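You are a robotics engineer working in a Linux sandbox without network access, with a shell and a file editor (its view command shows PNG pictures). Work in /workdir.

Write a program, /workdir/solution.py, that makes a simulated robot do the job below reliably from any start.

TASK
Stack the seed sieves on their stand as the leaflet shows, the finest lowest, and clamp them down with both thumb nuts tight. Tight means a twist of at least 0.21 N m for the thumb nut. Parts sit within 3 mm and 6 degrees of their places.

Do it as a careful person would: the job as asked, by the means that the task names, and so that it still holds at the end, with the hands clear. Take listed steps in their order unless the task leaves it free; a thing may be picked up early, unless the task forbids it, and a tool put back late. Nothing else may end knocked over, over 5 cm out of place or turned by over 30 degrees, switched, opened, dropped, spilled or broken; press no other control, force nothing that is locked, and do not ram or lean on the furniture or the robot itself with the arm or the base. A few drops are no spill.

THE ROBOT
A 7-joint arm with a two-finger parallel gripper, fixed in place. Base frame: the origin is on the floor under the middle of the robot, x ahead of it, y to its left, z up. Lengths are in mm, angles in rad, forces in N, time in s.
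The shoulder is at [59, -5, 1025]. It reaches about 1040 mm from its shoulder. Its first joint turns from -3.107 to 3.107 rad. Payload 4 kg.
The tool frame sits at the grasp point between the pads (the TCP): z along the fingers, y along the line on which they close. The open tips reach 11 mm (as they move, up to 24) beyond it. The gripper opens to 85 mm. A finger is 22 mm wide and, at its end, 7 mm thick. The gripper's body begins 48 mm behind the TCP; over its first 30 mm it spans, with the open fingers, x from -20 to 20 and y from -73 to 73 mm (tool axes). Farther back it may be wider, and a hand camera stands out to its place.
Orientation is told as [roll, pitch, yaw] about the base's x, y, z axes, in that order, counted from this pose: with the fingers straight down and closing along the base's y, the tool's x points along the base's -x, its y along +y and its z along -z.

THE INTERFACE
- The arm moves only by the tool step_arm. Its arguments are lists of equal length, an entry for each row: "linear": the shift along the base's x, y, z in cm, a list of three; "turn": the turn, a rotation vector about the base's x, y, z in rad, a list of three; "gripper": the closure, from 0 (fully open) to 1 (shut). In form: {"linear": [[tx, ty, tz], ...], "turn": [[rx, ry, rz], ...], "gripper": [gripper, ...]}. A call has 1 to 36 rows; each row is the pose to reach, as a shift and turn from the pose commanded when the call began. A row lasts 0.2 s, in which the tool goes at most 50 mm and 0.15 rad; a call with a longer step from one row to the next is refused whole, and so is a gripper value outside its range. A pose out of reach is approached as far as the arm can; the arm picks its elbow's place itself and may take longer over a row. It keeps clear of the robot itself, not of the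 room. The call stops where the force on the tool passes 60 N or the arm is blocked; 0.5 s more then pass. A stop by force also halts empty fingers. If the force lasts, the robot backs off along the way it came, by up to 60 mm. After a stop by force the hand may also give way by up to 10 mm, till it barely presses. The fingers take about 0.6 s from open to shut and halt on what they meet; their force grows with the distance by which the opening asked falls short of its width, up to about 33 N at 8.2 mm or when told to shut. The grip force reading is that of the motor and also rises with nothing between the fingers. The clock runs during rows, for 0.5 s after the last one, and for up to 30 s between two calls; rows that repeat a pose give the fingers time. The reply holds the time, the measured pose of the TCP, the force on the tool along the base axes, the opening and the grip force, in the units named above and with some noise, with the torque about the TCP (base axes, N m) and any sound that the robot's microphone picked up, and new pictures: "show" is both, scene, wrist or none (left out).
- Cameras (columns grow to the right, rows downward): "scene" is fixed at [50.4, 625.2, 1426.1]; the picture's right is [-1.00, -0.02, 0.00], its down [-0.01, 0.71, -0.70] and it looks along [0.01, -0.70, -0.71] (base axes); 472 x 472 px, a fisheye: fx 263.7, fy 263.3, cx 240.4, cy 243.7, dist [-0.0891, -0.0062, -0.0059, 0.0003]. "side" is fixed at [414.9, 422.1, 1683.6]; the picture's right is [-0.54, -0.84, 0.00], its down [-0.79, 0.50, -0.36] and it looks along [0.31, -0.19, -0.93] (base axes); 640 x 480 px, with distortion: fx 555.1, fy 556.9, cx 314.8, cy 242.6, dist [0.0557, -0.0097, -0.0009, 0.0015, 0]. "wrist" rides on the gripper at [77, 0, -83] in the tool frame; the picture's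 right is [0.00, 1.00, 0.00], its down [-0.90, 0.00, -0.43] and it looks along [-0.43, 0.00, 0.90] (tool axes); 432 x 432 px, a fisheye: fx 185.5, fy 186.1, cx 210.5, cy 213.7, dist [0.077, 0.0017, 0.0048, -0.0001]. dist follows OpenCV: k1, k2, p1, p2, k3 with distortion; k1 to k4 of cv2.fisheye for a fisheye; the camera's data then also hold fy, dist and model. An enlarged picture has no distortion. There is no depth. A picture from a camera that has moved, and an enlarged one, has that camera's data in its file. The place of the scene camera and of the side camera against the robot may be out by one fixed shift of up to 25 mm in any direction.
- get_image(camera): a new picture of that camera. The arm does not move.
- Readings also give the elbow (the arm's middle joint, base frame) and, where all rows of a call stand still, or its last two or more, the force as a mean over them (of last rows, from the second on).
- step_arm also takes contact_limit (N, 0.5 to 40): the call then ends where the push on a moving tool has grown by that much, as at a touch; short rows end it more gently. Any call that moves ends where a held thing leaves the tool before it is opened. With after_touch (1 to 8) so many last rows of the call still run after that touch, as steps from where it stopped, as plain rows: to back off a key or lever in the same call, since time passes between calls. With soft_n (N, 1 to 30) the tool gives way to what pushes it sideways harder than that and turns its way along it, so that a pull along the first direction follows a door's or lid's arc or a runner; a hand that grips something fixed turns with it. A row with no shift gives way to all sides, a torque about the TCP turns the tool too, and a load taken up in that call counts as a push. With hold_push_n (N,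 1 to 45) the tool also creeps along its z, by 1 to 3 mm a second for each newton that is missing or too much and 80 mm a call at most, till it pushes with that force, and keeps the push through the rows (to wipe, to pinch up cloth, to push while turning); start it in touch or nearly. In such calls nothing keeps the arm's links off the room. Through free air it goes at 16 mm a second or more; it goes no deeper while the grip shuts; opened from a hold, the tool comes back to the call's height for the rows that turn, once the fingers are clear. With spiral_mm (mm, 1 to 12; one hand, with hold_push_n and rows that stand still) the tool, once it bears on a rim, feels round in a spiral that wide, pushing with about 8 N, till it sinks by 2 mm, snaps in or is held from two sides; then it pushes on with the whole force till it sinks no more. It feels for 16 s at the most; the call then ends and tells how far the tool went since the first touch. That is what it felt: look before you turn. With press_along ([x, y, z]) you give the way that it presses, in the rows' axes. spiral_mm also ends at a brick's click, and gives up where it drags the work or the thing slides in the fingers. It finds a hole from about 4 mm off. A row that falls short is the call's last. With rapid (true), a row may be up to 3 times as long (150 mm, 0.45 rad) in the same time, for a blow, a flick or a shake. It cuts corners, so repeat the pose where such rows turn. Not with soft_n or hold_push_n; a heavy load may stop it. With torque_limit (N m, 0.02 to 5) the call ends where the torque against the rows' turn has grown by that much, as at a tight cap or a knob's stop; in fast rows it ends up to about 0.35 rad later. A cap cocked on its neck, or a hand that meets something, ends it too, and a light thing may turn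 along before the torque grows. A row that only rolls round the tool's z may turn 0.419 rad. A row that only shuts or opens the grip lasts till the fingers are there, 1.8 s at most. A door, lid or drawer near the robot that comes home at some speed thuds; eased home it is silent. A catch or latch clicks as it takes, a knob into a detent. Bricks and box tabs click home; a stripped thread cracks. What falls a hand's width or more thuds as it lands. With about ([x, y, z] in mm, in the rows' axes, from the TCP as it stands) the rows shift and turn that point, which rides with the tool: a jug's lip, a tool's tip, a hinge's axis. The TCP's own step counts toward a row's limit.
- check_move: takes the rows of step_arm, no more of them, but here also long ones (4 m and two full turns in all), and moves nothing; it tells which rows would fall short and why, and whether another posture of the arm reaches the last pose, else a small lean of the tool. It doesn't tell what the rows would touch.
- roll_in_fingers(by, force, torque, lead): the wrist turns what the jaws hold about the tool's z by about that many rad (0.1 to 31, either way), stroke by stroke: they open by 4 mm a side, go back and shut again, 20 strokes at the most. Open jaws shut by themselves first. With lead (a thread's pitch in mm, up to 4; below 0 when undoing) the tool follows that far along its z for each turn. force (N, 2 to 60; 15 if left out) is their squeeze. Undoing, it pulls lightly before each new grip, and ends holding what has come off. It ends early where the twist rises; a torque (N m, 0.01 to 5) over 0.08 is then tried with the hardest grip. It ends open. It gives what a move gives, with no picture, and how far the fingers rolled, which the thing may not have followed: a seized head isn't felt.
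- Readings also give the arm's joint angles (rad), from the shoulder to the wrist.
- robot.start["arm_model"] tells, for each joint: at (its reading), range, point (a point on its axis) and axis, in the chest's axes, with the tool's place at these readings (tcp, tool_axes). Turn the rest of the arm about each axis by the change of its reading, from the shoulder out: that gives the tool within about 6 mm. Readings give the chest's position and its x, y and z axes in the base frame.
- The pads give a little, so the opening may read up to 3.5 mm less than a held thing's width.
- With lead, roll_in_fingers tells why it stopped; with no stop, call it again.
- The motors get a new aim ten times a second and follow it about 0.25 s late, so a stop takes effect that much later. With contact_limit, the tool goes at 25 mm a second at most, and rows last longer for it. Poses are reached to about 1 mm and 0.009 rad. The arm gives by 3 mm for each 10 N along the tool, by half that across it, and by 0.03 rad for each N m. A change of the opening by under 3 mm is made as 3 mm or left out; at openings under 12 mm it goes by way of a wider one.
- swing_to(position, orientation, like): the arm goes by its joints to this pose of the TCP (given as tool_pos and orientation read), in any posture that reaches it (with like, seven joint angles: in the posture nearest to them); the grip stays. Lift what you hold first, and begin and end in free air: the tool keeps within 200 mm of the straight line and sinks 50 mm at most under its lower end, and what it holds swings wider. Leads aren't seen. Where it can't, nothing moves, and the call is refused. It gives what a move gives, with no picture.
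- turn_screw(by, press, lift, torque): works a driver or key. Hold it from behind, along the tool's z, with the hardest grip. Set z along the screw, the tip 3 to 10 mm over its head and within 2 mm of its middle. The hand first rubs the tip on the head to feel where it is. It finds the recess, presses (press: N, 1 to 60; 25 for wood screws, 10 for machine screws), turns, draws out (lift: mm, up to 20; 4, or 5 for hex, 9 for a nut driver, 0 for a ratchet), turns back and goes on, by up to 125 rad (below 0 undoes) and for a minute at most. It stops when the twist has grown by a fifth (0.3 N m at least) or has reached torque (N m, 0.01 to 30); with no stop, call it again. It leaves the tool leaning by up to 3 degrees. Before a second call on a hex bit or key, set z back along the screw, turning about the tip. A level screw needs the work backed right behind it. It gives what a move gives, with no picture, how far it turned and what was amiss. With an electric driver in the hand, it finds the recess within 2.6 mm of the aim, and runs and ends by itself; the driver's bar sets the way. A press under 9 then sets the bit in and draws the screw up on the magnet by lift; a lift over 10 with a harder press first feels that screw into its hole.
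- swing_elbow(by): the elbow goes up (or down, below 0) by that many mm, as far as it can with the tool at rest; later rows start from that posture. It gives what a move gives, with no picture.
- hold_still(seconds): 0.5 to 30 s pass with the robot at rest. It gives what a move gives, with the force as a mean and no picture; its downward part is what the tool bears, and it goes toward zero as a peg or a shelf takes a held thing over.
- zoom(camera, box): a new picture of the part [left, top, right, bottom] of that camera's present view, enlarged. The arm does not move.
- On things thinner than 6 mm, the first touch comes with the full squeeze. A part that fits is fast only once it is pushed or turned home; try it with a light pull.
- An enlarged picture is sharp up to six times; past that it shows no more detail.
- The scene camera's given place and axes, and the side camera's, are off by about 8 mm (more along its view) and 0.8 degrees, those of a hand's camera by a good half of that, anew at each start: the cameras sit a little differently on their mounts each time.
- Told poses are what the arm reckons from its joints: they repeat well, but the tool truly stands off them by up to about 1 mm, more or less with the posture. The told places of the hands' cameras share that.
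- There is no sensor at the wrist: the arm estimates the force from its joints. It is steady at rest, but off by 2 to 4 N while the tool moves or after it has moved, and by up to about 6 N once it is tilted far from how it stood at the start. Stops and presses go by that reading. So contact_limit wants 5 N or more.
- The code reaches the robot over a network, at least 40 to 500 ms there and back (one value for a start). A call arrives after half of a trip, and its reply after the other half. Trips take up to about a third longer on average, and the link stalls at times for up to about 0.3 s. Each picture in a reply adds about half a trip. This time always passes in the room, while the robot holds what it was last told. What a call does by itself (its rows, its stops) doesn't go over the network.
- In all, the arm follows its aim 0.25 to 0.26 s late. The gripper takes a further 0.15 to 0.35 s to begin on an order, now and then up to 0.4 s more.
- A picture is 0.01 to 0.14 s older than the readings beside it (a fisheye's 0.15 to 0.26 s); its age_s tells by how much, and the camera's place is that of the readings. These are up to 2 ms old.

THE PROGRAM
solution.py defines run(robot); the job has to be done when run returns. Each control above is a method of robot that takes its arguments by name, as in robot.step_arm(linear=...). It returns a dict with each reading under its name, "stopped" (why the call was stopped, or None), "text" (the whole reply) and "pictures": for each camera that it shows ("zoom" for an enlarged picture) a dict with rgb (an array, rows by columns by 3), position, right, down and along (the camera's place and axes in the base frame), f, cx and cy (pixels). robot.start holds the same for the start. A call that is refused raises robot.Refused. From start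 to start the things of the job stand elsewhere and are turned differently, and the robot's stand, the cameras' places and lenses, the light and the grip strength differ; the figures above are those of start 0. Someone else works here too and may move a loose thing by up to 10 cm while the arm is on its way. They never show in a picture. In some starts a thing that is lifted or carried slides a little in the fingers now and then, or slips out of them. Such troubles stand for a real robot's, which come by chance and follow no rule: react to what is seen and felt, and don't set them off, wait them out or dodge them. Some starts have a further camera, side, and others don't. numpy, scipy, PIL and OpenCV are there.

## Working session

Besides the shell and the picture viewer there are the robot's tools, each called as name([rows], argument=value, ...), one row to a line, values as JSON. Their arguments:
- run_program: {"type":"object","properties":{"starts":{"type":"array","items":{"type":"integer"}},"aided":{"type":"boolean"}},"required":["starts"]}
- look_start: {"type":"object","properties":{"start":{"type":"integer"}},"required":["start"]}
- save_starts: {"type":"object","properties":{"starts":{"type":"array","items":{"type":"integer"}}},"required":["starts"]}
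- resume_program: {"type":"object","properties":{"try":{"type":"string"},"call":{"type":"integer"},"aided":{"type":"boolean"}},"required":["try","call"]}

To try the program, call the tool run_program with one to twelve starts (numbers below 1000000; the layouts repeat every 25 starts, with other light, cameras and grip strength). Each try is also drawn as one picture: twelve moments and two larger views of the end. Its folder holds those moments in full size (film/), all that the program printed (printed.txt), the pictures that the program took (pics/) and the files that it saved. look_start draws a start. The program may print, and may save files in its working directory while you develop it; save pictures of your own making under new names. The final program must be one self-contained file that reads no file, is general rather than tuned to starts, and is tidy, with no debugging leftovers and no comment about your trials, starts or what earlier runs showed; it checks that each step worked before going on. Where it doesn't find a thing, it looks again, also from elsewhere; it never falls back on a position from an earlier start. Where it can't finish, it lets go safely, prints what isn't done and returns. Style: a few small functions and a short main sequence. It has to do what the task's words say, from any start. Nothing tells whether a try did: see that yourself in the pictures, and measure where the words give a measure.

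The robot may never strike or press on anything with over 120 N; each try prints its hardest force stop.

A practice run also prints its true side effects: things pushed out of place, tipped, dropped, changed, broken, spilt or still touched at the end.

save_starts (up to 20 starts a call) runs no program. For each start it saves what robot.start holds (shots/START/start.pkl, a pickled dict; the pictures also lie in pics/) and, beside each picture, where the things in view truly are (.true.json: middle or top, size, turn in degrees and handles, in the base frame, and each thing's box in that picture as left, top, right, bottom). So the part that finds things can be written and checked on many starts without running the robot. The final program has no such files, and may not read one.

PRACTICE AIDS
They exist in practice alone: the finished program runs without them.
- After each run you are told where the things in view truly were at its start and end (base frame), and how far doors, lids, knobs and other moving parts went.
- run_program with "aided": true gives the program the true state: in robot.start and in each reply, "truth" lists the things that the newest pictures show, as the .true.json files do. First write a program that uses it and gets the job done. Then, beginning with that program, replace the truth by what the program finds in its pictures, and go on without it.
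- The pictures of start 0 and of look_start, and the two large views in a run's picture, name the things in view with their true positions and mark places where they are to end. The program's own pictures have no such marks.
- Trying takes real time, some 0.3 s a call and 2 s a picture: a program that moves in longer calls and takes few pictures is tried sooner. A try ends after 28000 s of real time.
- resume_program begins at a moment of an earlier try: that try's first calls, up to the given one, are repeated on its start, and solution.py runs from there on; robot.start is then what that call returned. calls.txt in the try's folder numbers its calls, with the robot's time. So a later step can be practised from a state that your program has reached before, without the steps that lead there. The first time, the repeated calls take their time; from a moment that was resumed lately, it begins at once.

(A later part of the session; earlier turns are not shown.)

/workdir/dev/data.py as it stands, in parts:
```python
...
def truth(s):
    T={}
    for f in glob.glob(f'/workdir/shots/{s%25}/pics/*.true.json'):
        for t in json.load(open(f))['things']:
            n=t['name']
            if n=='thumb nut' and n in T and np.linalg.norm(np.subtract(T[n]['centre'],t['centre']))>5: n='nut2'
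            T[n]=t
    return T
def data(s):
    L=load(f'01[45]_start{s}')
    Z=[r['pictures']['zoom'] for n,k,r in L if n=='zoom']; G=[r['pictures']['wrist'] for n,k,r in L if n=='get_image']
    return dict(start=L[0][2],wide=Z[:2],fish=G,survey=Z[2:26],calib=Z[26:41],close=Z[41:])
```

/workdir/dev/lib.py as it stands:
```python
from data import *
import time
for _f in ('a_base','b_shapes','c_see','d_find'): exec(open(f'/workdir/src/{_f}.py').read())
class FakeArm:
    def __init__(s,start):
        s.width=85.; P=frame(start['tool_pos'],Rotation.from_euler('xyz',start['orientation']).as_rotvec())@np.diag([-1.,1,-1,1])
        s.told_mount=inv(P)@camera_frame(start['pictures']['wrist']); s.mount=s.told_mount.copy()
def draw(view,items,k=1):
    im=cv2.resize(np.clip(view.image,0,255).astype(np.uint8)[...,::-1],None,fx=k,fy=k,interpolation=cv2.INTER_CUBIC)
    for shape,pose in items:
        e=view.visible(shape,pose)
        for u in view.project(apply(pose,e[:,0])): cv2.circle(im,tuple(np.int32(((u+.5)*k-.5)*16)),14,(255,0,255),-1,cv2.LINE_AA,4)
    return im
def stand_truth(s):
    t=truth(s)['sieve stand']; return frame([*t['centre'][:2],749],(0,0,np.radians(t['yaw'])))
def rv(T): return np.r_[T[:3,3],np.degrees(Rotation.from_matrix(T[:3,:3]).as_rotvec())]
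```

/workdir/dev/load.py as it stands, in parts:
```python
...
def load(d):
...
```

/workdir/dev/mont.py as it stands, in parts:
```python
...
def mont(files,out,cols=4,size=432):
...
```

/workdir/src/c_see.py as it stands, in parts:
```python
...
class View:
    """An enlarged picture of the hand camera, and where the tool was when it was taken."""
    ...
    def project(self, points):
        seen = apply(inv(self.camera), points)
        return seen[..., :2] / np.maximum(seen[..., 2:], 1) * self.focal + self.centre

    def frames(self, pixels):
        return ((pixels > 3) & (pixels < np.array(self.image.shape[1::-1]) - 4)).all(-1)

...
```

View /workdir/start0/pics/000_side.png

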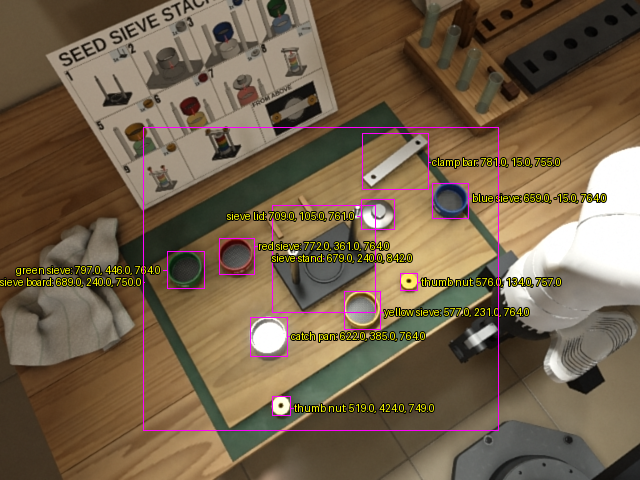

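```bash
cd /workdir; cat dev/proto.py; cat dev/load.py dev/mont.py; cat tab.py; ls runs; cat shots/0/pics/000_side.true.json | head -c 3000
```

```text
import numpy as np, cv2, pickle
from scipy.spatial.transform import Rotation as Rot
R0=np.diag([-1.,1,-1])
def wrap(a): return (a+np.pi)%(2*np.pi)-np.pi
def down(psi): return Rot.from_rotvec([0,0,psi-np.pi]).as_matrix()@R0
class Arm:
    def __init__(s,robot):
        s.robot=robot; s.grip=0.; s.take(robot.start); s.n=0; s.log=[]
    def take(s,r):
        s.r=r; s.p=np.array(r['tool_pos'],float); s.R=Rot.from_euler('xyz',r['orientation']).as_matrix()@R0
        s.j=r['joint angles']; return r
    @property
    def psi(s): return np.arctan2(s.R[1,0],s.R[0,0])
    def say(s,t):
        r=s.r; print(t,'t',r['clock'],r['tool_pos'],'F',r['ft_force'],'T',r['torque'],'w',r['grip_width'],r['grasp_force'],'STOP' if r['stopped'] else '')
        extra=[l for l in r['text'].split('\n') if l.split(':')[0] not in ('clock','tool_pos','orientation','ft_force','torque','grip_width','grasp_force','joint angles','elbow','chest position','chest axes','mean force') and 'joints allow' not in l and 'changed by as much' not in l]
        if extra: print('    >>',extra)
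    def move(s,p,R=None,step=40,hold=0,**kw):
        p=np.array(p,float); R=s.R if R is None else R
        psi=np.arctan2(R[1,0],R[0,0]); b=np.arctan2(p[1],p[0]-60); b0=np.arctan2(s.p[1],s.p[0]-60)
        d=wrap(psi-s.psi)
        want=wrap(psi-b)-s.j[6]+wrap(b-b0)
        d+=2*np.pi*np.round((want-d)/(2*np.pi))
        rest=(Rot.from_matrix(R@s.R.T)*Rot.from_rotvec([0,0,-d])).as_rotvec()
        n=int(max(1,np.ceil(np.linalg.norm(p-s.p)/step),np.ceil((abs(d)+np.linalg.norm(rest))/.14)))
        if n>20 and abs(d)>2.8 or n+hold>36:
            s.move((p+s.p)/2,(Rot.from_rotvec(rest/2)*Rot.from_rotvec([0,0,d/2])).as_matrix()@s.R,step,**kw); return s.move(p,R,step,hold,**kw)
        ts=list(np.arange(1,n+1)/n)+[1.]*hold
        return s.take(s.robot.step_arm(linear=[((p-s.p)*t/10).tolist() for t in ts],turn=[(Rot.from_rotvec(rest*t)*Rot.from_rotvec([0,0,d*t])).as_rotvec().tolist() for t in ts],gripper=[s.grip]*len(ts),**kw))
    def rel(s,d,n=1,turn=(0,0,0),hold=0,**kw):
        ts=list(np.arange(1,n+1)/n)+[1.]*hold
        return s.take(s.robot.step_arm(linear=[(np.array(d)*t/10).tolist() for t in ts],turn=[(np.array(turn)*t).tolist() for t in ts],gripper=[s.grip]*len(ts),**kw))
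    def jaws(s,w,n=2):
        s.grip=float(np.clip(1-w/85,0,1)); return s.rel([0,0,0],n)
    def zoom_at(s,cam,P,half,c=None):
        c=c or s.robot.start['pictures'][cam]
        if cam=='wrist':
            pos=s.p+s.R@[77,0,-83.3]; A=np.array([[0,1,0],[-.9025,0,-.4306],[-.4306,0,.9025]])@s.R.T
        else: pos=c['position']; A=np.array([c['right'],c['down'],c['along']])
        q=A@(np.array(P)-pos)
        if c['model']=='fisheye':
            uv=cv2.fisheye.projectPoints(q.reshape(1,1,3),np.zeros(3),np.zeros(3),np.array([[c['f'],0,c['cx']],[0,c['fy'],c['cy']],[0,0,1]]),np.array(c['dist']))[0].ravel()
        else: uv=q[:2]/q[2]*c['f']+[c['cx'],c['cy']]
        h=half*c['f']/np.linalg.norm(q)
        H,W=c['rgb'].shape[:2]
        box=[int(max(0,uv[0]-h)),int(max(0,uv[1]-h)),int(min(W,uv[0]+h)),int(min(H,uv[1]+h))]
        return s.robot.zoom(camera=cam,box=box)
def truth(r):
    T={}
    for t in r['truth']:
        n=t['name']
        if n=='thumb nut' and n in T: n='nut2'
        T[n]=t
    return T
def lean(psi,az,t): return Rot.from_rotvec(t*np.array([np.sin(az),-np.cos(az),0])).as_matrix()@down(psi)
def look(a,P,R,dist,half,ray=0.15):
    cam=np.array(P)-dist*(R@[-np.sin(ray),0,np.cos(ray)])
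    a.move(cam-R@[77,0,-83.3],R,hold=1)
    return a.zoom_at('wrist',P,half)
import pickle,cv2,glob
def load(d):
    out=[]
    with open(glob.glob(f'/workdir/runs/{d}*/rec.pkl')[0],'rb') as f:
        while True:
            try: n,k,r=pickle.load(f)
            except (EOFError,pickle.UnpicklingError): break
            for p in (r.get('pictures') or {}).values(): p['rgb']=cv2.imdecode(p['rgb'],1)
            out.append((n,k,r))
    return out
import sys,cv2,numpy as np,glob
def mont(files,out,cols=4,size=432):
    ims=[]
    for f in files:
        im=cv2.imread(f) if isinstance(f,str) else f
        s=size/max(im.shape[:2]); im=cv2.resize(im,None,fx=s,fy=s,interpolation=cv2.INTER_AREA if s<1 else cv2.INTER_CUBIC)
        c=np.zeros((size,size,3),np.uint8); c[:im.shape[0],:im.shape[1]]=im[:size,:size]
        if isinstance(f,str): cv2.putText(c,f.split('/')[-1][:-4],(3,14),0,.5,(0,255,255),1)
        ims.append(c)
    while len(ims)%cols: ims.append(np.zeros_like(ims[0]))
    cv2.imwrite(out,np.vstack([np.hstack(ims[i:i+cols]) for i in range(0,len(ims),cols)]))
if __name__=='__main__':
    d=sys.argv[1]; cols=int(sys.argv[2]); size=int(sys.argv[3])
    fs=[f for n in sys.argv[4:] for f in sorted(glob.glob(f'{d}/pics/{int(n):03d}_*.png'))]
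    mont(fs,'/workdir/pics/a.png',cols,size)
import json,pickle,glob,sys
for s in range(0,13):
    d=pickle.load(open(f'shots/{s}/start.pkl','rb'))
    T={}
    for f in glob.glob(f'shots/{s}/pics/*.true.json'):
        for t in json.load(open(f))['things']:
            T[(t['name'],tuple(t.get('centre',())))]=t
    print('==',s,d['tool_pos'],list(d['pictures']))
    for k in sorted(T):
        t=T[k]
        if 'size' not in t: print('   ',t); continue
        if t['name'] in ('clear tube','walnut peg'): continue
        print('  ',t['name'].ljust(13),[int(v) for v in t['centre']],int(t['yaw']),t['tilt'] or '', t['size'] if 'board' in t['name'] else '')
002_start1
004_start0
005_start1
006_start1
007_start19
008_start9
009_start9
010_start9
011_start9
012_start0
013_start27
013_start40
014_start50
014_start51
014_start52
014_start53
014_start54
014_start55
014_start56
014_start57
014_start58
014_start59
014_start60
014_start61
015_start62
015_start63
015_start64
015_start65
015_start66
015_start67
015_start69
015_start70
015_start71
015_start72
015_start73
015_start74
{"time_s": 0.0, "things": [{"name": "sieve stand", "centre": [679.0, 240.0, 842.0], "size": [150.0, 100.0, 185.0], "yaw": -90.0, "tilt": 0, "foot_top_z": [749.0, 934.0], "box": [272, 205, 375, 312]}, {"name": "catch pan", "centre": [622.0, 385.0, 764.0], "size": [58.0, 58.0, 30.0], "yaw": -63.0, "tilt": 0, "foot_top_z": [749.0, 779.0], "box": [250, 317, 287, 356]}, {"name": "blue sieve", "centre": [659.0, -15.0, 764.0], "size": [58.0, 58.0, 30.0], "yaw": 154.0, "tilt": 0, "foot_top_z": [749.0, 779.0], "box": [432, 183, 468, 218]}, {"name": "green sieve", "centre": [797.0, 446.0, 764.0], "size": [58.0, 58.0, 30.0], "yaw": 29.0, "tilt": 0, "foot_top_z": [749.0, 779.0], "box": [167, 251, 204, 288]}, {"name":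 "yellow sieve", "centre": [577.0, 231.0, 764.0], "size": [58.0, 58.0, 30.0], "yaw": 178.0, "tilt": 0, "foot_top_z": [749.0, 779.0], "box": [344, 291, 380, 329]}, {"name": "red sieve", "centre": [772.0, 361.0, 764.0], "size": [58.0, 58.0, 30.0], "yaw": 96.0, "tilt": 0, "foot_top_z": [749.0, 779.0], "box": [219, 238, 254, 274]}, {"name": "sieve lid", "centre": [709.0, 105.0, 761.0], "size": [58.0, 58.0, 24.0], "yaw": -90.0, "tilt": 0, "foot_top_z": [749.0, 773.0], "box": [361, 199, 394, 229]}, {"name": "clamp bar", "centre": [781.0, 15.0, 755.0], "size": [144.0, 24.0, 12.0], "yaw": -82.0, "tilt": 0, "foot_top_z": [749.0, 761.0], "box": [362, 133, 428, 189]}, {"name": "thumb nut", "centre": [519.0, 424.0, 749.0], "size": [28.0, 28.0, 16.0], "yaw": -55.0, "tilt": 0, "foot_top_z": [741.0, 758.0], "box": [272, 396, 290, 415]}, {"name": "thumb nut", "centre": [576.0, 134.0, 757.0], "size": [28.0, 28.0, 16.0], "yaw": -136.0, "tilt": 0, "foot_top_z": [749.0, 765.0], "box": [400, 273, 417, 290]}, {"name": "sieve board", "centre": [689.0, 240.0, 750.0], "size": [540.0, 310.0, 18.0], "yaw": -90.0, "tilt": 0, "foot_top_z": [741.0, 759.0], "box": [143, 127, 498, 430]}]}
```

```bash
cd /workdir; cat > dev/t5.py <<'E'
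from lib import *
for s in range(25):
    T=truth(s); st=pickle.load(open(f'/workdir/shots/{s}/start.pkl','rb'))
    sh=np.add(st['chest position'],[*st['arm_model']['point'][0][:2],0])
    S=T['sieve stand']; c=np.array(S['centre']); b=np.degrees(np.arctan2(*(c-sh)[1::-1])); y=np.radians(S['yaw'])
    posts=[norm((c+k*56*np.array([np.cos(y),np.sin(y),0])-sh)[:2]) for k in (-1,1)]
    out=f"{s:2d} shz {sh[2]:.0f} st r{norm((c-sh)[:2]):.0f} a{(S['yaw']-b+90)%180-90:.0f} far{max(posts):.0f} |"
    for n in ('catch pan','blue sieve','green sieve','yellow sieve','red sieve','sieve lid','clamp bar','thumb nut','nut2'):
        if n not in T: out+=' ?'; continue
        t=T[n]; p=np.array(t['centre']); out+=f" {n.split()[0][0] if n!='sieve lid' else 'L'}{norm((p-sh)[:2]):.0f}"+(f"/t{t['tilt']:.0f}" if t['tilt']>3 else '')
        if n=='clamp bar': out+=f"/a{(t['yaw']-np.degrees(np.arctan2(*(p-sh)[1::-1]))+90)%180-90:.0f}/z{p[2]:.0f}"
    print(out)
E
cd dev; python t5.py; python - <<'E'
import pickle
st=pickle.load(open('/workdir/shots/0/start.pkl','rb'))
print(st['arm_model'])
E
```

```text
 0 shz 1025 st r664 a69 far686 | c681 b599 g861 y566 r798 L658 c721/a-83/z755 t625 n533
 1 shz 1025 st r635 a77 far650 | c610 b691 g658 y552 r774 L583 c743/a79/z765 t529 n713
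 2 shz 1025 st r586 a76 far602 | c517 b561 g630 y494 r637 L592 c785/a88/z755 t487 n473
 3 shz 1025 st r586 a76 far602 | c565 b587 g673/t20 y511 r725 L580 c704/t26/a72/z760 t593 n511
 4 shz 1025 st r586 a76 far602 | c620 b666 g442 y511 r728 L529 c717/t7/a-74/z763 t564 n518
 5 shz 1025 st r509 a-13 far564 | c518 b578 g629 y438 r634 L543 c384/a77/z755 t691 n450
 6 shz 1025 st r620 a86 far626 | c532 b646 g714 y529 r654 L640 c768/t24/a82/z761 t799 n515
 7 shz 1025 st r502 a-27 far552 | c456 b636 g698 y469 r637 L557 c630/a86/z765 t625/t35 n537
 8 shz 1025 st r670 a87 far676 | c619 b705 g573/t16 y572 r701 L706 c822/t5/a60/z762 t754 n614
 9 shz 1025 st r524 a-27 far575 | c493 b513 g503 y450 r640 L543 c629/a81/z765 t412 n608
10 shz 1025 st r635 a77 far649 | c669 b695 g499 y548 r741 L679 c769/t30/a84/z761 t667/t30 n713
11 shz 1025 st r629 a67 far653 | c645 b579 g778 y554 r759 L619 c767/a70/z755 t624/t26 n511
12 shz 1025 st r617 a8 far673 | c641 b663 g496/t13 y551 r765 L681 c763/t39/a75/z762 t632/t35 n569
13 shz 1025 st r539 a-72 far558 | c464 b690 g386 y518 r562 L570 c682/t18/a-61/z762 t640 n607
14 shz 1025 st r635 a77 far649 | c651 b539 g616/t14 y526 r767 L649 c763/t6/a-86/z762 t537 n634
15 shz 1025 st r548 a-63 far576 | c412 b589 g463 y686 r549 L645 c703/t25/a-75/z760 t666/t48 n599
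16 shz 1025 st r564 a-79 far577 | c452 b663 g558/t22 y492 r609 L654 c729/t14/a-64/z755 t664 n566
17 shz 1025 st r590 a77 far605 | c628 b612 g447 y475 r715 L631 c778/t180/a84/z747 t756 n542
18 shz 1025 st r600 a72 far620 | c589 b622 g516 y471 r670 L664 c727/a-87/z765 t655 n478
19 shz 1025 st r600 a72 far620 | c594 b478 g679 y503 r731 L601 c730/a-68/z755 t567 n543
20 shz 1025 st r436 a17 far489 | c535 b484 g520 y467 r627 L596 c693/a-75/z755 t677 n553
21 shz 1025 st r635 a77 far649 | c662 b631 g546/t14 y603 r736 L688 c781/t22/a3/z763 t543 n538
22 shz 1025 st r671 a-7 far727 | c567 b710 g572/t19 y528 r526 L630 c812/a88/z747 t542 n527
23 shz 1025 st r600 a72 far620 | c525 b589 g638 y497 r708 L620 c722/t16/a16/z764 t543 n476
24 shz 1025 st r609 a-0 far665 | c609 b471 g755 y505 r733 L608 c770/a63/z755 t656/t54 n548
{'at': [-0.10071, 0.33144, -0.6737, 1.63729, 0.2152, 1.24808, 2.52724], 'range': [[-3.05433, 3.05433], [-2.19911, 2.19911], [-3.05433, 3.05433], [0.03491, 2.53073], [-3.05433, 3.05433], [-2.04204, 2.04204], [-3.05433, 3.05433]], 'point': [[60.0, 0.0, -128.4], [59.5, -5.3, 0.0], [126.9, -18.6, 198.9], [191.8, -20.1, 399.2], [350.0, 99.3, 334.5], [432.0, 157.4, 300.9], [432.0, 157.7, 133.5]], 'axis': [[0.0, 0.0, 1.0], [0.1006, 0.9949, 0.0], [-0.3238, 0.0327, -0.9456], [-0.5083, 0.8369, 0.203], [-0.7748, -0.5473, 0.3165], [-0.5768, 0.8169, 0.0004], [-0.0003, -0.0008, 1.0]], 'slides': [False, False, False, False, False, False, False], 'tcp': [432.0, 157.8, -8.6], 'tool_axes': [[-1.0, -0.0005, -0.0003], [-0.0005, 1.0, 0.0008], [0.0003, 0.0008, -1.0]]}
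```

```bash
cd /workdir; ls runs/011_start9 runs/012_start0; cat runs/011_start9/printed.txt | cut -c1-220 | head -70; echo; cat runs/012_start0/printed.txt | cut -c1-220 | head -60
```

```text
runs/011_start9:
calls.txt
film
film.png
pics
printed.txt
solution.py

runs/012_start0:
calls.txt
film
film.png
pics
printed.txt
rec.pkl
solution.py
([627.0, 94.0, 930.0], -153.0, 0, [573.0, 109.0, 842.0], 165.0)
roll 0.22 t 407.5 [627.3, 94.2, 950.0] F [2.2, 0.8, 1.6] T [0.16, 0.24, 0.3] w 41.2 0.1 STOP
    >> ['fingers rolled: 0.0', 'strokes: 2', 'stopped: the twist at the wrist rose to the torque asked for']
([627.0, 94.0, 930.0], -154.0, 0, [573.0, 109.0, 842.0], 165.0)
roll 0.3 t 419.7 [627.1, 94.3, 950.1] F [2.6, 0.4, 2.0] T [0.19, 0.2, 0.15] w 41.2 0.1 STOP
    >> ['fingers rolled: 0.017', 'strokes: 2', 'stopped: the twist at the wrist rose to the torque asked for']
([627.0, 94.0, 930.0], -154.0, 0, [573.0, 109.0, 842.0], 165.0)
roll 0.4 t 431.2 [626.6, 94.7, 950.4] F [1.1, 0.6, 1.6] T [0.18, 0.07, 0.12] w 41.2 0.0 STOP
    >> ['fingers rolled: 0.017', 'strokes: 2', 'stopped: the twist at the wrist rose to the torque asked for']
([627.0, 94.0, 930.0], -154.0, 0, [573.0, 109.0, 842.0], 165.0)
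roll 0.5 t 442.8 [626.4, 94.8, 950.5] F [1.5, 0.9, 1.0] T [0.04, 0.22, 0.2] w 41.5 0.1 STOP
    >> ['fingers rolled: 0.017', 'strokes: 2', 'stopped: the twist at the wrist rose to the torque asked for']
([627.0, 94.0, 930.0], -154.0, 0, [573.0, 109.0, 842.0], 165.0)
roll 0.65 t 452.0 [627.5, 94.4, 950.4] F [1.6, 1.2, 1.8] T [-0.07, 0.0, 0.22] w 41.2 0.2 
    >> ['fingers rolled: 2.007', 'strokes: 2']
([627.0, 94.0, 930.0], -155.0, 0, [573.0, 109.0, 842.0], 164.0)
roll 0.8 t 475.0 [627.9, 94.7, 950.3] F [1.3, 1.7, 0.7] T [-0.14, 0.21, 0.03] w 40.9 0.1 
    >> ['fingers rolled: 2.007', 'strokes: 3']
([627.0, 94.0, 930.0], -155.0, 0, [573.0, 109.0, 842.0], 164.0)
roll 1.0 t 498.4 [627.1, 95.1, 949.9] F [2.1, 1.1, 1.5] T [0.05, 0.16, 0.13] w 41.5 0.1 
    >> ['fingers rolled: 2.007', 'strokes: 3']
([627.0, 94.0, 930.0], -156.0, 0, [573.0, 109.0, 842.0], 164.0)
roll 1.4 t 520.0 [626.6, 95.1, 949.6] F [0.7, -0.5, 1.3] T [0.39, -0.11, 0.02] w 41.5 0.1 
    >> ['fingers rolled: 2.007', 'strokes: 3']
([627.0, 94.0, 930.0], -156.0, 0, [573.0, 109.0, 842.0], 164.0)
roll 2 t 543.1 [627.0, 94.5, 950.4] F [1.5, -0.3, 1.1] T [0.2, 0.35, -0.04] w 41.2 0.1 
    >> ['fingers rolled: 2.007', 'strokes: 3']
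([627.0, 94.0, 930.0], -157.0, 0, [573.0, 109.0, 842.0], 164.0)

[  50.4  625.2 1426.1] [ 0.011  -0.6998 -0.7142]
[ 279.6 -495.2 -206.1] -1.056797610813668 0.34769359643851844
v t 7.3 [330.0, 129.8, 1149.8] F [-0.8, -0.3, 1.7] T [-0.03, -0.17, -0.04] w 85.2 0.1 
v t 10.8 [330.0, 129.8, 1149.8] F [-0.8, -0.2, 1.7] T [-0.04, -0.17, -0.04] w 28.1 0.1 
v t 16.3 [330.2, 129.8, 1149.5] F [-0.6, 2.2, -0.4] T [-0.34, -0.14, -0.09] w 28.1 0.1 
v t 19.9 [330.3, 130.6, 1150.6] F [-1.6, 1.4, -0.1] T [-0.25, -0.28, -0.17] w 85.2 0.0 
v t 23.3 [330.0, 129.6, 1149.7] F [1.0, 2.4, -0.3] T [-0.39, 0.07, -0.02] w 58.3 0.0 
```

```bash
cd /workdir/dev; cat > t6.py <<'E'
from lib import *
R=pickle.load(open('c4.pkl','rb')); cal=pickle.load(open('cal.pkl','rb'))
N=[r for r in R if r['k']=='nut']
sel=sorted([r for r in N if not r['true']],key=lambda r:-r['q'])[:8]+sorted([r for r in N if r['true']],key=lambda r:r['q'])[:8]
ims=[]
for r in sel:
    D=data(r['s']); arm=FakeArm(D['start']); arm.mount,S=cal[r['s']]
    V=[View(p,arm) for p in D['survey']]; V=[v for v in V if v.frames(v.project(r['pose'][:3,3]))]
    v=min(V,key=lambda v:norm(v.project(r['pose'][:3,3])-216)); u=v.project(r['pose'][:3,3])
    im=draw(v,[(NUT,r['pose'])],3); im=cv2.getRectSubPix(im,(240,240),tuple(u*3))
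    cv2.putText(im,f"{r['s']} {r['true']} q{r['q']:.2f} t{r['tilt']:.0f} n{len(V)}",(3,14),0,.45,(255,255,0),1); ims.append(im)
    print(r['s'],r['true'],round(r['q'],2),r['err'],round(r['sc'],2))
mont(ims,'/workdir/pics/a.png',4,240)
from collections import Counter
print([s for s,c in Counter(r['s'] for r in N if r['true']).items() if c<2])
E
python t6.py
```

```text
74 False 0.82 [399.77 -11.03  16.31] 0.27
51 False 0.74 [171.95 391.08 -14.14] 0.21
58 False 0.72 [238.19 -17.56  12.63] 0.23
61 False 0.67 [395.21  58.48   4.51] 0.21
72 False 0.62 [279.95 110.57  15.7 ] 0.23
62 False 0.62 [197.63 -98.86  23.97] 0.25
69 False 0.57 [213.34 -15.5   21.23] 0.24
67 False 0.56 [-71.64  94.19  14.48] 0.23
62 True 0.73 [ 0.37 -0.3   1.03] 0.39
74 True 0.74 [-0.37 -0.05 -0.85] 0.28
58 True 0.75 [-0.63 -0.56  1.14] 0.57
57 True 0.79 [ 0.53 -0.12  0.62] 0.44
52 True 0.79 [-0.42  0.56  0.56] 0.67
64 True 0.81 [-1.41  0.68  1.79] 0.63
60 True 0.84 [-0.84  1.07 -0.72] 0.55
72 True 0.85 [-1.01 -1.42 -1.31] 0.64
[65]
```

View /workdir/pics/a.png

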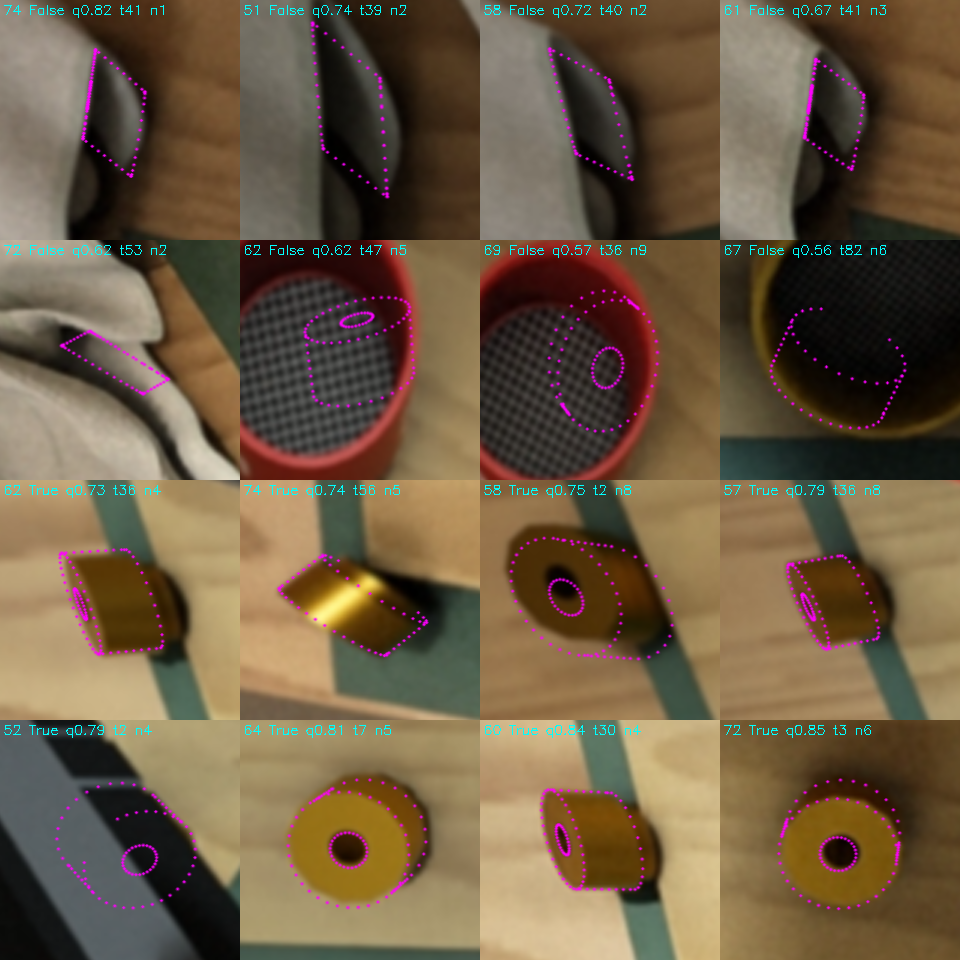

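```bash
cd /workdir; cp -r src src_old; grep -rhi "stopped" runs/00*/printed.txt runs/01[01]*/printed.txt | cut -c1-200 | sort | uniq -c | sort -rn | head -20; python --version; cat runs/010_start9/solution.py | tail -45; grep -h "roll" runs/010_start9/printed.txt | cut -c1-200 | head; python - <<'E'
import json,glob
for s in (0,17,22,13,15):
    for f in glob.glob(f'/workdir/shots/{s}/pics/*.true.json'):
        print(s,sorted({t['name'] for t in json.load(open(f))['things']}))
        break
E
```

```text
      4     >> ['fingers rolled: 0.0', 'strokes: 0', 'stopped: the jaws are shut, and hold nothing']
      3     >> ['fingers rolled: 0.017', 'strokes: 2', 'stopped: the twist at the wrist rose to the torque asked for']
      1 j | t 36.4 p [679.1, 140.7, 791.8] o [0.0, 0.0, -2.358] F [-1.2, 0.1, 3.4] T [0.14, -0.07, 0.13] w 57.2 21.7 stop stopped in row 12: the force on the tool changed by as much as was asked; the commande
      1 dict_keys(['stopped', 'text', '0.54 times; it has an f, cx and cy of its own', 'truth', 'pictures'])
      1 17 ([11.4, -1.7, 4.9], 0.22) (381.9, [8.3, 0.3, 0.2], 0.08, -0.24, 0.0, 'stopped in row 9: the held thing left the tool; the commande', '')
      1     >> ['heard: thud', 'fingers rolled: 3.84', 'strokes: 2', 'stopped: the grip shut on nothing']
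      1     >> ['heard: thud', 'fingers rolled: 3.491', 'strokes: 2', 'stopped: the grip shut on nothing']
      1     >> ['heard: thud', 'fingers rolled: 2.967', 'strokes: 2', 'stopped: the grip shut on nothing']
      1     >> ['fingers rolled: 8.762', 'strokes: 5', 'stopped: the twist at the wrist rose to the torque asked for']
      1     >> ['fingers rolled: 4.276', 'strokes: 4', 'stopped: the twist at the wrist rose to the torque asked for']
      1     >> ['fingers rolled: 0.0', 'strokes: 2', 'stopped: the twist at the wrist rose to the torque asked for']
      1     >> ["joints allow a turn about the tool's z of: [4.014, -2.967]", "stopped in row 12: the force on the tool changed by as much as was asked; the commanded pose now lies on the row's line, as far a
Python 3.13.15
    for t in r['truth']:
        n=t['name']
        if n=='thumb nut' and n in T: n='nut2'
        T[n]=t
    return T
def lean(psi,az,t): return Rot.from_rotvec(t*np.array([np.sin(az),-np.cos(az),0])).as_matrix()@down(psi)
def look(a,P,R,dist,half,ray=0.15):
    cam=np.array(P)-dist*(R@[-np.sin(ray),0,np.cos(ray)])
    a.move(cam-R@[77,0,-83.3],R,hold=1)
    return a.zoom_at('wrist',P,half)
def fine(a,p,R):
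    for k in range(3):
        a.move(p,R,hold=1)
        if np.linalg.norm(a.p-p)<.5: break
def nutz(a,Q):
    r=a.robot.get_image(camera='wrist')
    t=min([t for t in r['truth'] if 'nut' in t['name']],key=lambda t:np.linalg.norm(t['centre']-Q)); s=[t for t in r['truth'] if 'stand' in t['name']][0]
    return t['centre'],t['yaw'],t['tilt'],s['centre'],s['yaw']
def swing(a,Q,ang,step,**kw):
    n=int(np.ceil(abs(ang)/step)); ts=np.arange(1,n+1)/n; d=a.p-Q
    lin=[((Rot.from_rotvec([0,0,ang*t]).apply(d)-d)/10).tolist() for t in ts]
    if abs(ang)>3: lin=[[0,0,0]]*n
    a.take(a.robot.step_arm(linear=lin,turn=[[0,0,ang*t] for t in ts],gripper=[a.grip]*n,**kw))
def brief(a): r=a.r; return (r['clock'],r['ft_force'],r['torque'][2],round(float(a.psi),3),r['grip_width'],(r['stopped'] or '')[:60],r.get('heard',''))
def run(robot):
    a=Arm.__new__(Arm); a.robot=robot; a.grip=1; a.take(robot.hold_still(seconds=.5))
    S=np.array([573,109,0.]); ya=np.radians(-15); u=np.array([np.cos(ya),np.sin(ya),0])
    Q=S+56*u+[0,0,937]
    a.jaws(40); print(nutz(a,Q))
    for k in range(26):
        R=lean(.9,.9,.35); p=Q-R[:,2]*15-[0,0,min(7,k*.35)]
        a.move(p,R,hold=1)
        a.jaws(0); t0=brief(a)
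        swing(a,Q,-1.8,.14,torque_limit=.3); print(k,t0[1:3],brief(a))
        stop=a.r['stopped']
        if stop:
            for j in range(14):
                swing(a,Q,-.06,.03); print('   more',brief(a))
                if a.r.get('heard'): break
        a.jaws(40)
        if k%3==0 or stop: print(brief(a)[1:3],nutz(a,Q))
        if stop: break
    for k in range(3):
        fine(a,Q+[0,0,13],down(0))
        a.take(robot.roll_in_fingers(by=3,force=15,torque=[.6,1,2][k],lead=1.25)); a.say('roll'); print(nutz(a,Q))
roll t 404.8 [624.9, 96.9, 950.3] F [1.4, 0.8, 1.6] T [0.13, -0.01, 0.0] w 0.0 35.7 STOP
    >> ['fingers rolled: 0.0', 'strokes: 0', 'stopped: the jaws are shut, and hold nothing']
roll t 410.5 [627.2, 94.2, 950.3] F [2.4, -0.1, 1.6] T [0.46, 0.19, 0.18] w 0.0 36.0 STOP
    >> ['fingers rolled: 0.0', 'strokes: 0', 'stopped: the jaws are shut, and hold nothing']
roll t 416.3 [626.9, 93.6, 949.2] F [2.1, 0.1, 1.3] T [0.19, 0.07, -0.09] w 0.0 35.9 STOP
    >> ['fingers rolled: 0.0', 'strokes: 0', 'stopped: the jaws are shut, and hold nothing']
0 ['blue sieve', 'catch pan', 'clamp bar', 'green sieve', 'red sieve', 'sieve board', 'sieve lid', 'sieve stand', 'thumb nut', 'yellow sieve']
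17 ['blue sieve', 'catch pan', 'clamp bar', 'green sieve', 'red sieve', 'sieve lid', 'sieve stand', 'thumb nut', 'yellow sieve']
22 ['blue sieve', 'catch pan', 'clamp bar', 'green sieve', 'red sieve', 'sieve lid', 'sieve stand', 'thumb nut', 'yellow sieve']
13 ['blue sieve', 'catch pan', 'clamp bar', 'fleece', 'green sieve', 'red sieve', 'sieve lid', 'sieve stand', 'thumb nut', 'yellow sieve']
15 ['blue sieve', 'catch pan', 'clamp bar', 'green sieve', 'red sieve', 'sieve board', 'sieve lid', 'sieve stand', 'thumb nut', 'yellow sieve']
```

```bash
cd /workdir; grep -rh "commanded pose now\|left the tool" runs/00*/printed.txt runs/01[01]*/printed.txt runs/*/calls.txt | cut -c1-420 | sort | uniq | head -5; grep -h -B3 -A3 "heard: thud" runs/00[89]*/printed.txt | cut -c1-200 | head -40; head -30 runs/011_start9/calls.txt | cut -c1-200; grep -h "roll" -A1 runs/009*/printed.txt | cut -c1-170 | tail -24
```

```text
    >> ["joints allow a turn about the tool's z of: [4.014, -2.967]", "stopped in row 12: the force on the tool changed by as much as was asked; the commanded pose now lies on the row's line, as far along as the tool got"]
17 ([11.4, -1.7, 4.9], 0.22) (381.9, [8.3, 0.3, 0.2], 0.08, -0.24, 0.0, 'stopped in row 9: the held thing left the tool; the commande', '')
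j | t 36.4 p [679.1, 140.7, 791.8] o [0.0, 0.0, -2.358] F [-1.2, 0.1, 3.4] T [0.14, -0.07, 0.13] w 57.2 21.7 stop stopped in row 12: the force on the tool changed by as much as was asked; the commanded pose now lies on the row's line, as far along as the tool got j [0.1, 1.04, -0.29, 1.03, 0.28, 1.11, 0.4]
above t 195.9 [627.5, 94.4, 964.9] F [0.6, 0.4, 1.0] T [0.2, 0.05, -0.1] w 27.6 45.2 
touch t 199.7 [627.4, 94.6, 949.3] F [1.9, 1.0, 1.1] T [0.11, 0.33, -0.03] w 27.6 44.8 
roll t 220.5 [623.9, 90.3, 949.8] F [1.7, 0.3, 1.9] T [0.05, 0.31, -0.03] w 7.1 44.9 STOP
    >> ['heard: thud', 'fingers rolled: 2.967', 'strokes: 2', 'stopped: the grip shut on nothing']
  TRUTH [('sieve stand', [566.0, 99.0, 842.0], 174.0, 0), ('thumb nut', [611.0, 61.0, 773.0], 58.0, 0), ('thumb nut', [662.0, -76.0, 757.0], 165.0, 0)]
shut nut2 t 232.1 [662.9, -76.1, 775.2] F [1.9, 1.3, 2.1] T [0.03, 0.24, -0.06] w 27.3 44.3 
above t 237.7 [518.8, 123.8, 965.3] F [2.7, 1.0, 0.8] T [0.15, 0.17, 0.05] w 27.3 44.8 
touch t 240.8 [518.9, 124.1, 957.9] F [1.5, 0.8, 2.1] T [0.09, 0.3, 0.2] w 27.3 44.7 STOP
roll t 249.8 [517.5, 124.2, 957.0] F [2.8, 0.9, 0.7] T [0.14, 0.39, 0.01] w 41.2 0.0 
    >> ['heard: thud', 'fingers rolled: 3.002', 'strokes: 2']
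roll t 252.5 [517.4, 123.7, 956.9] F [2.4, 1.2, 1.1] T [0.09, 0.12, 0.05] w 0.0 25.0 STOP
    >> ['fingers rolled: 0.0', 'strokes: 0', 'stopped: the jaws are shut, and hold nothing']
  TRUTH [('sieve stand', [566.0, 99.0, 842.0], 174.0, 0), ('thumb nut', [611.0, 61.0, 773.0], 58.0, 0), ('thumb nut', [518.0, 126.0, 773.0], -6.0, 0)]
1 3.0 s step_arm
2 5.9 s step_arm
3 6.9 s step_arm
4 8.5 s step_arm
5 10.0 s step_arm
6 10.1 s get_image
7 10.9 s step_arm
8 10.9 s get_image
9 12.3 s step_arm
10 14.2 s step_arm
11 16.1 s step_arm
12 17.4 s step_arm
13 21.8 s step_arm
14 22.8 s step_arm
15 23.7 s step_arm
16 24.7 s step_arm
17 26.6 s step_arm
18 27.8 s step_arm
19 32.3 s step_arm
20 32.6 s get_image
21 34.0 s step_arm
22 36.1 s step_arm
23 37.5 s step_arm
24 37.5 s get_image
25 38.3 s step_arm
26 38.4 s get_image
27 39.8 s step_arm
28 41.6 s step_arm
29 43.4 s step_arm
30 45.3 s step_arm
roll t 223.2 [627.1, 93.9, 955.1] F [1.3, 1.2, 0.6] T [-0.2, 0.17, 0.08] w 41.5 0.0 
    >> ['fingers rolled: 3.002', 'strokes: 3']
roll t 284.9 [627.0, 94.6, 952.5] F [1.6, 0.2, 1.0] T [0.21, 0.34, 0.0] w 41.2 0.0 
    >> ['fingers rolled: 14.486', 'strokes: 6']
roll t 357.1 [627.4, 94.6, 950.4] F [1.7, 0.8, 2.0] T [-0.02, 0.12, 0.04] w 41.2 0.1 
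    >> ['fingers rolled: 15.882', 'strokes: 6']
roll t 394.7 [627.3, 94.4, 950.1] F [0.7, 0.2, 1.3] T [0.12, 0.15, -0.07] w 41.2 0.0 STOP
    >> ['fingers rolled: 4.276', 'strokes: 4', 'stopped: the twist at the wrist rose to the torque asked for']
  TRUTH [('sieve stand', [573.0, 109.0, 842.0], 165.0, 0), ('thumb nut', [627.0, 94.0, 930.0], -153.0, 0), ('thumb nut', [663.0, -76.0, 757.0], 165.0, 0)]
--
roll t 423.0 [518.7, 124.6, 954.9] F [1.5, 0.6, 2.0] T [0.16, 0.19, 0.05] w 41.2 0.0 
    >> ['fingers rolled: 3.002', 'strokes: 2']
roll t 483.5 [518.8, 124.8, 953.2] F [2.0, -0.9, 0.5] T [0.23, 0.17, 0.02] w 41.2 0.1 
    >> ['fingers rolled: 12.915', 'strokes: 5']
roll t 543.1 [518.6, 124.6, 950.6] F [1.2, 1.0, 0.7] T [-0.18, 0.05, 0.08] w 41.2 0.0 
    >> ['fingers rolled: 12.566', 'strokes: 5']
roll t 596.9 [518.9, 124.0, 950.1] F [2.4, 1.1, 1.4] T [0.03, 0.33, 0.06] w 41.2 0.0 STOP
    >> ['fingers rolled: 8.762', 'strokes: 5', 'stopped: the twist at the wrist rose to the torque asked for']
  TRUTH [('sieve stand', [573.0, 109.0, 842.0], 165.0, 0), ('thumb nut', [627.0, 94.0, 930.0], -153.0, 0), ('thumb nut', [519.0, 124.0, 930.0], 156.0, 0)]
```

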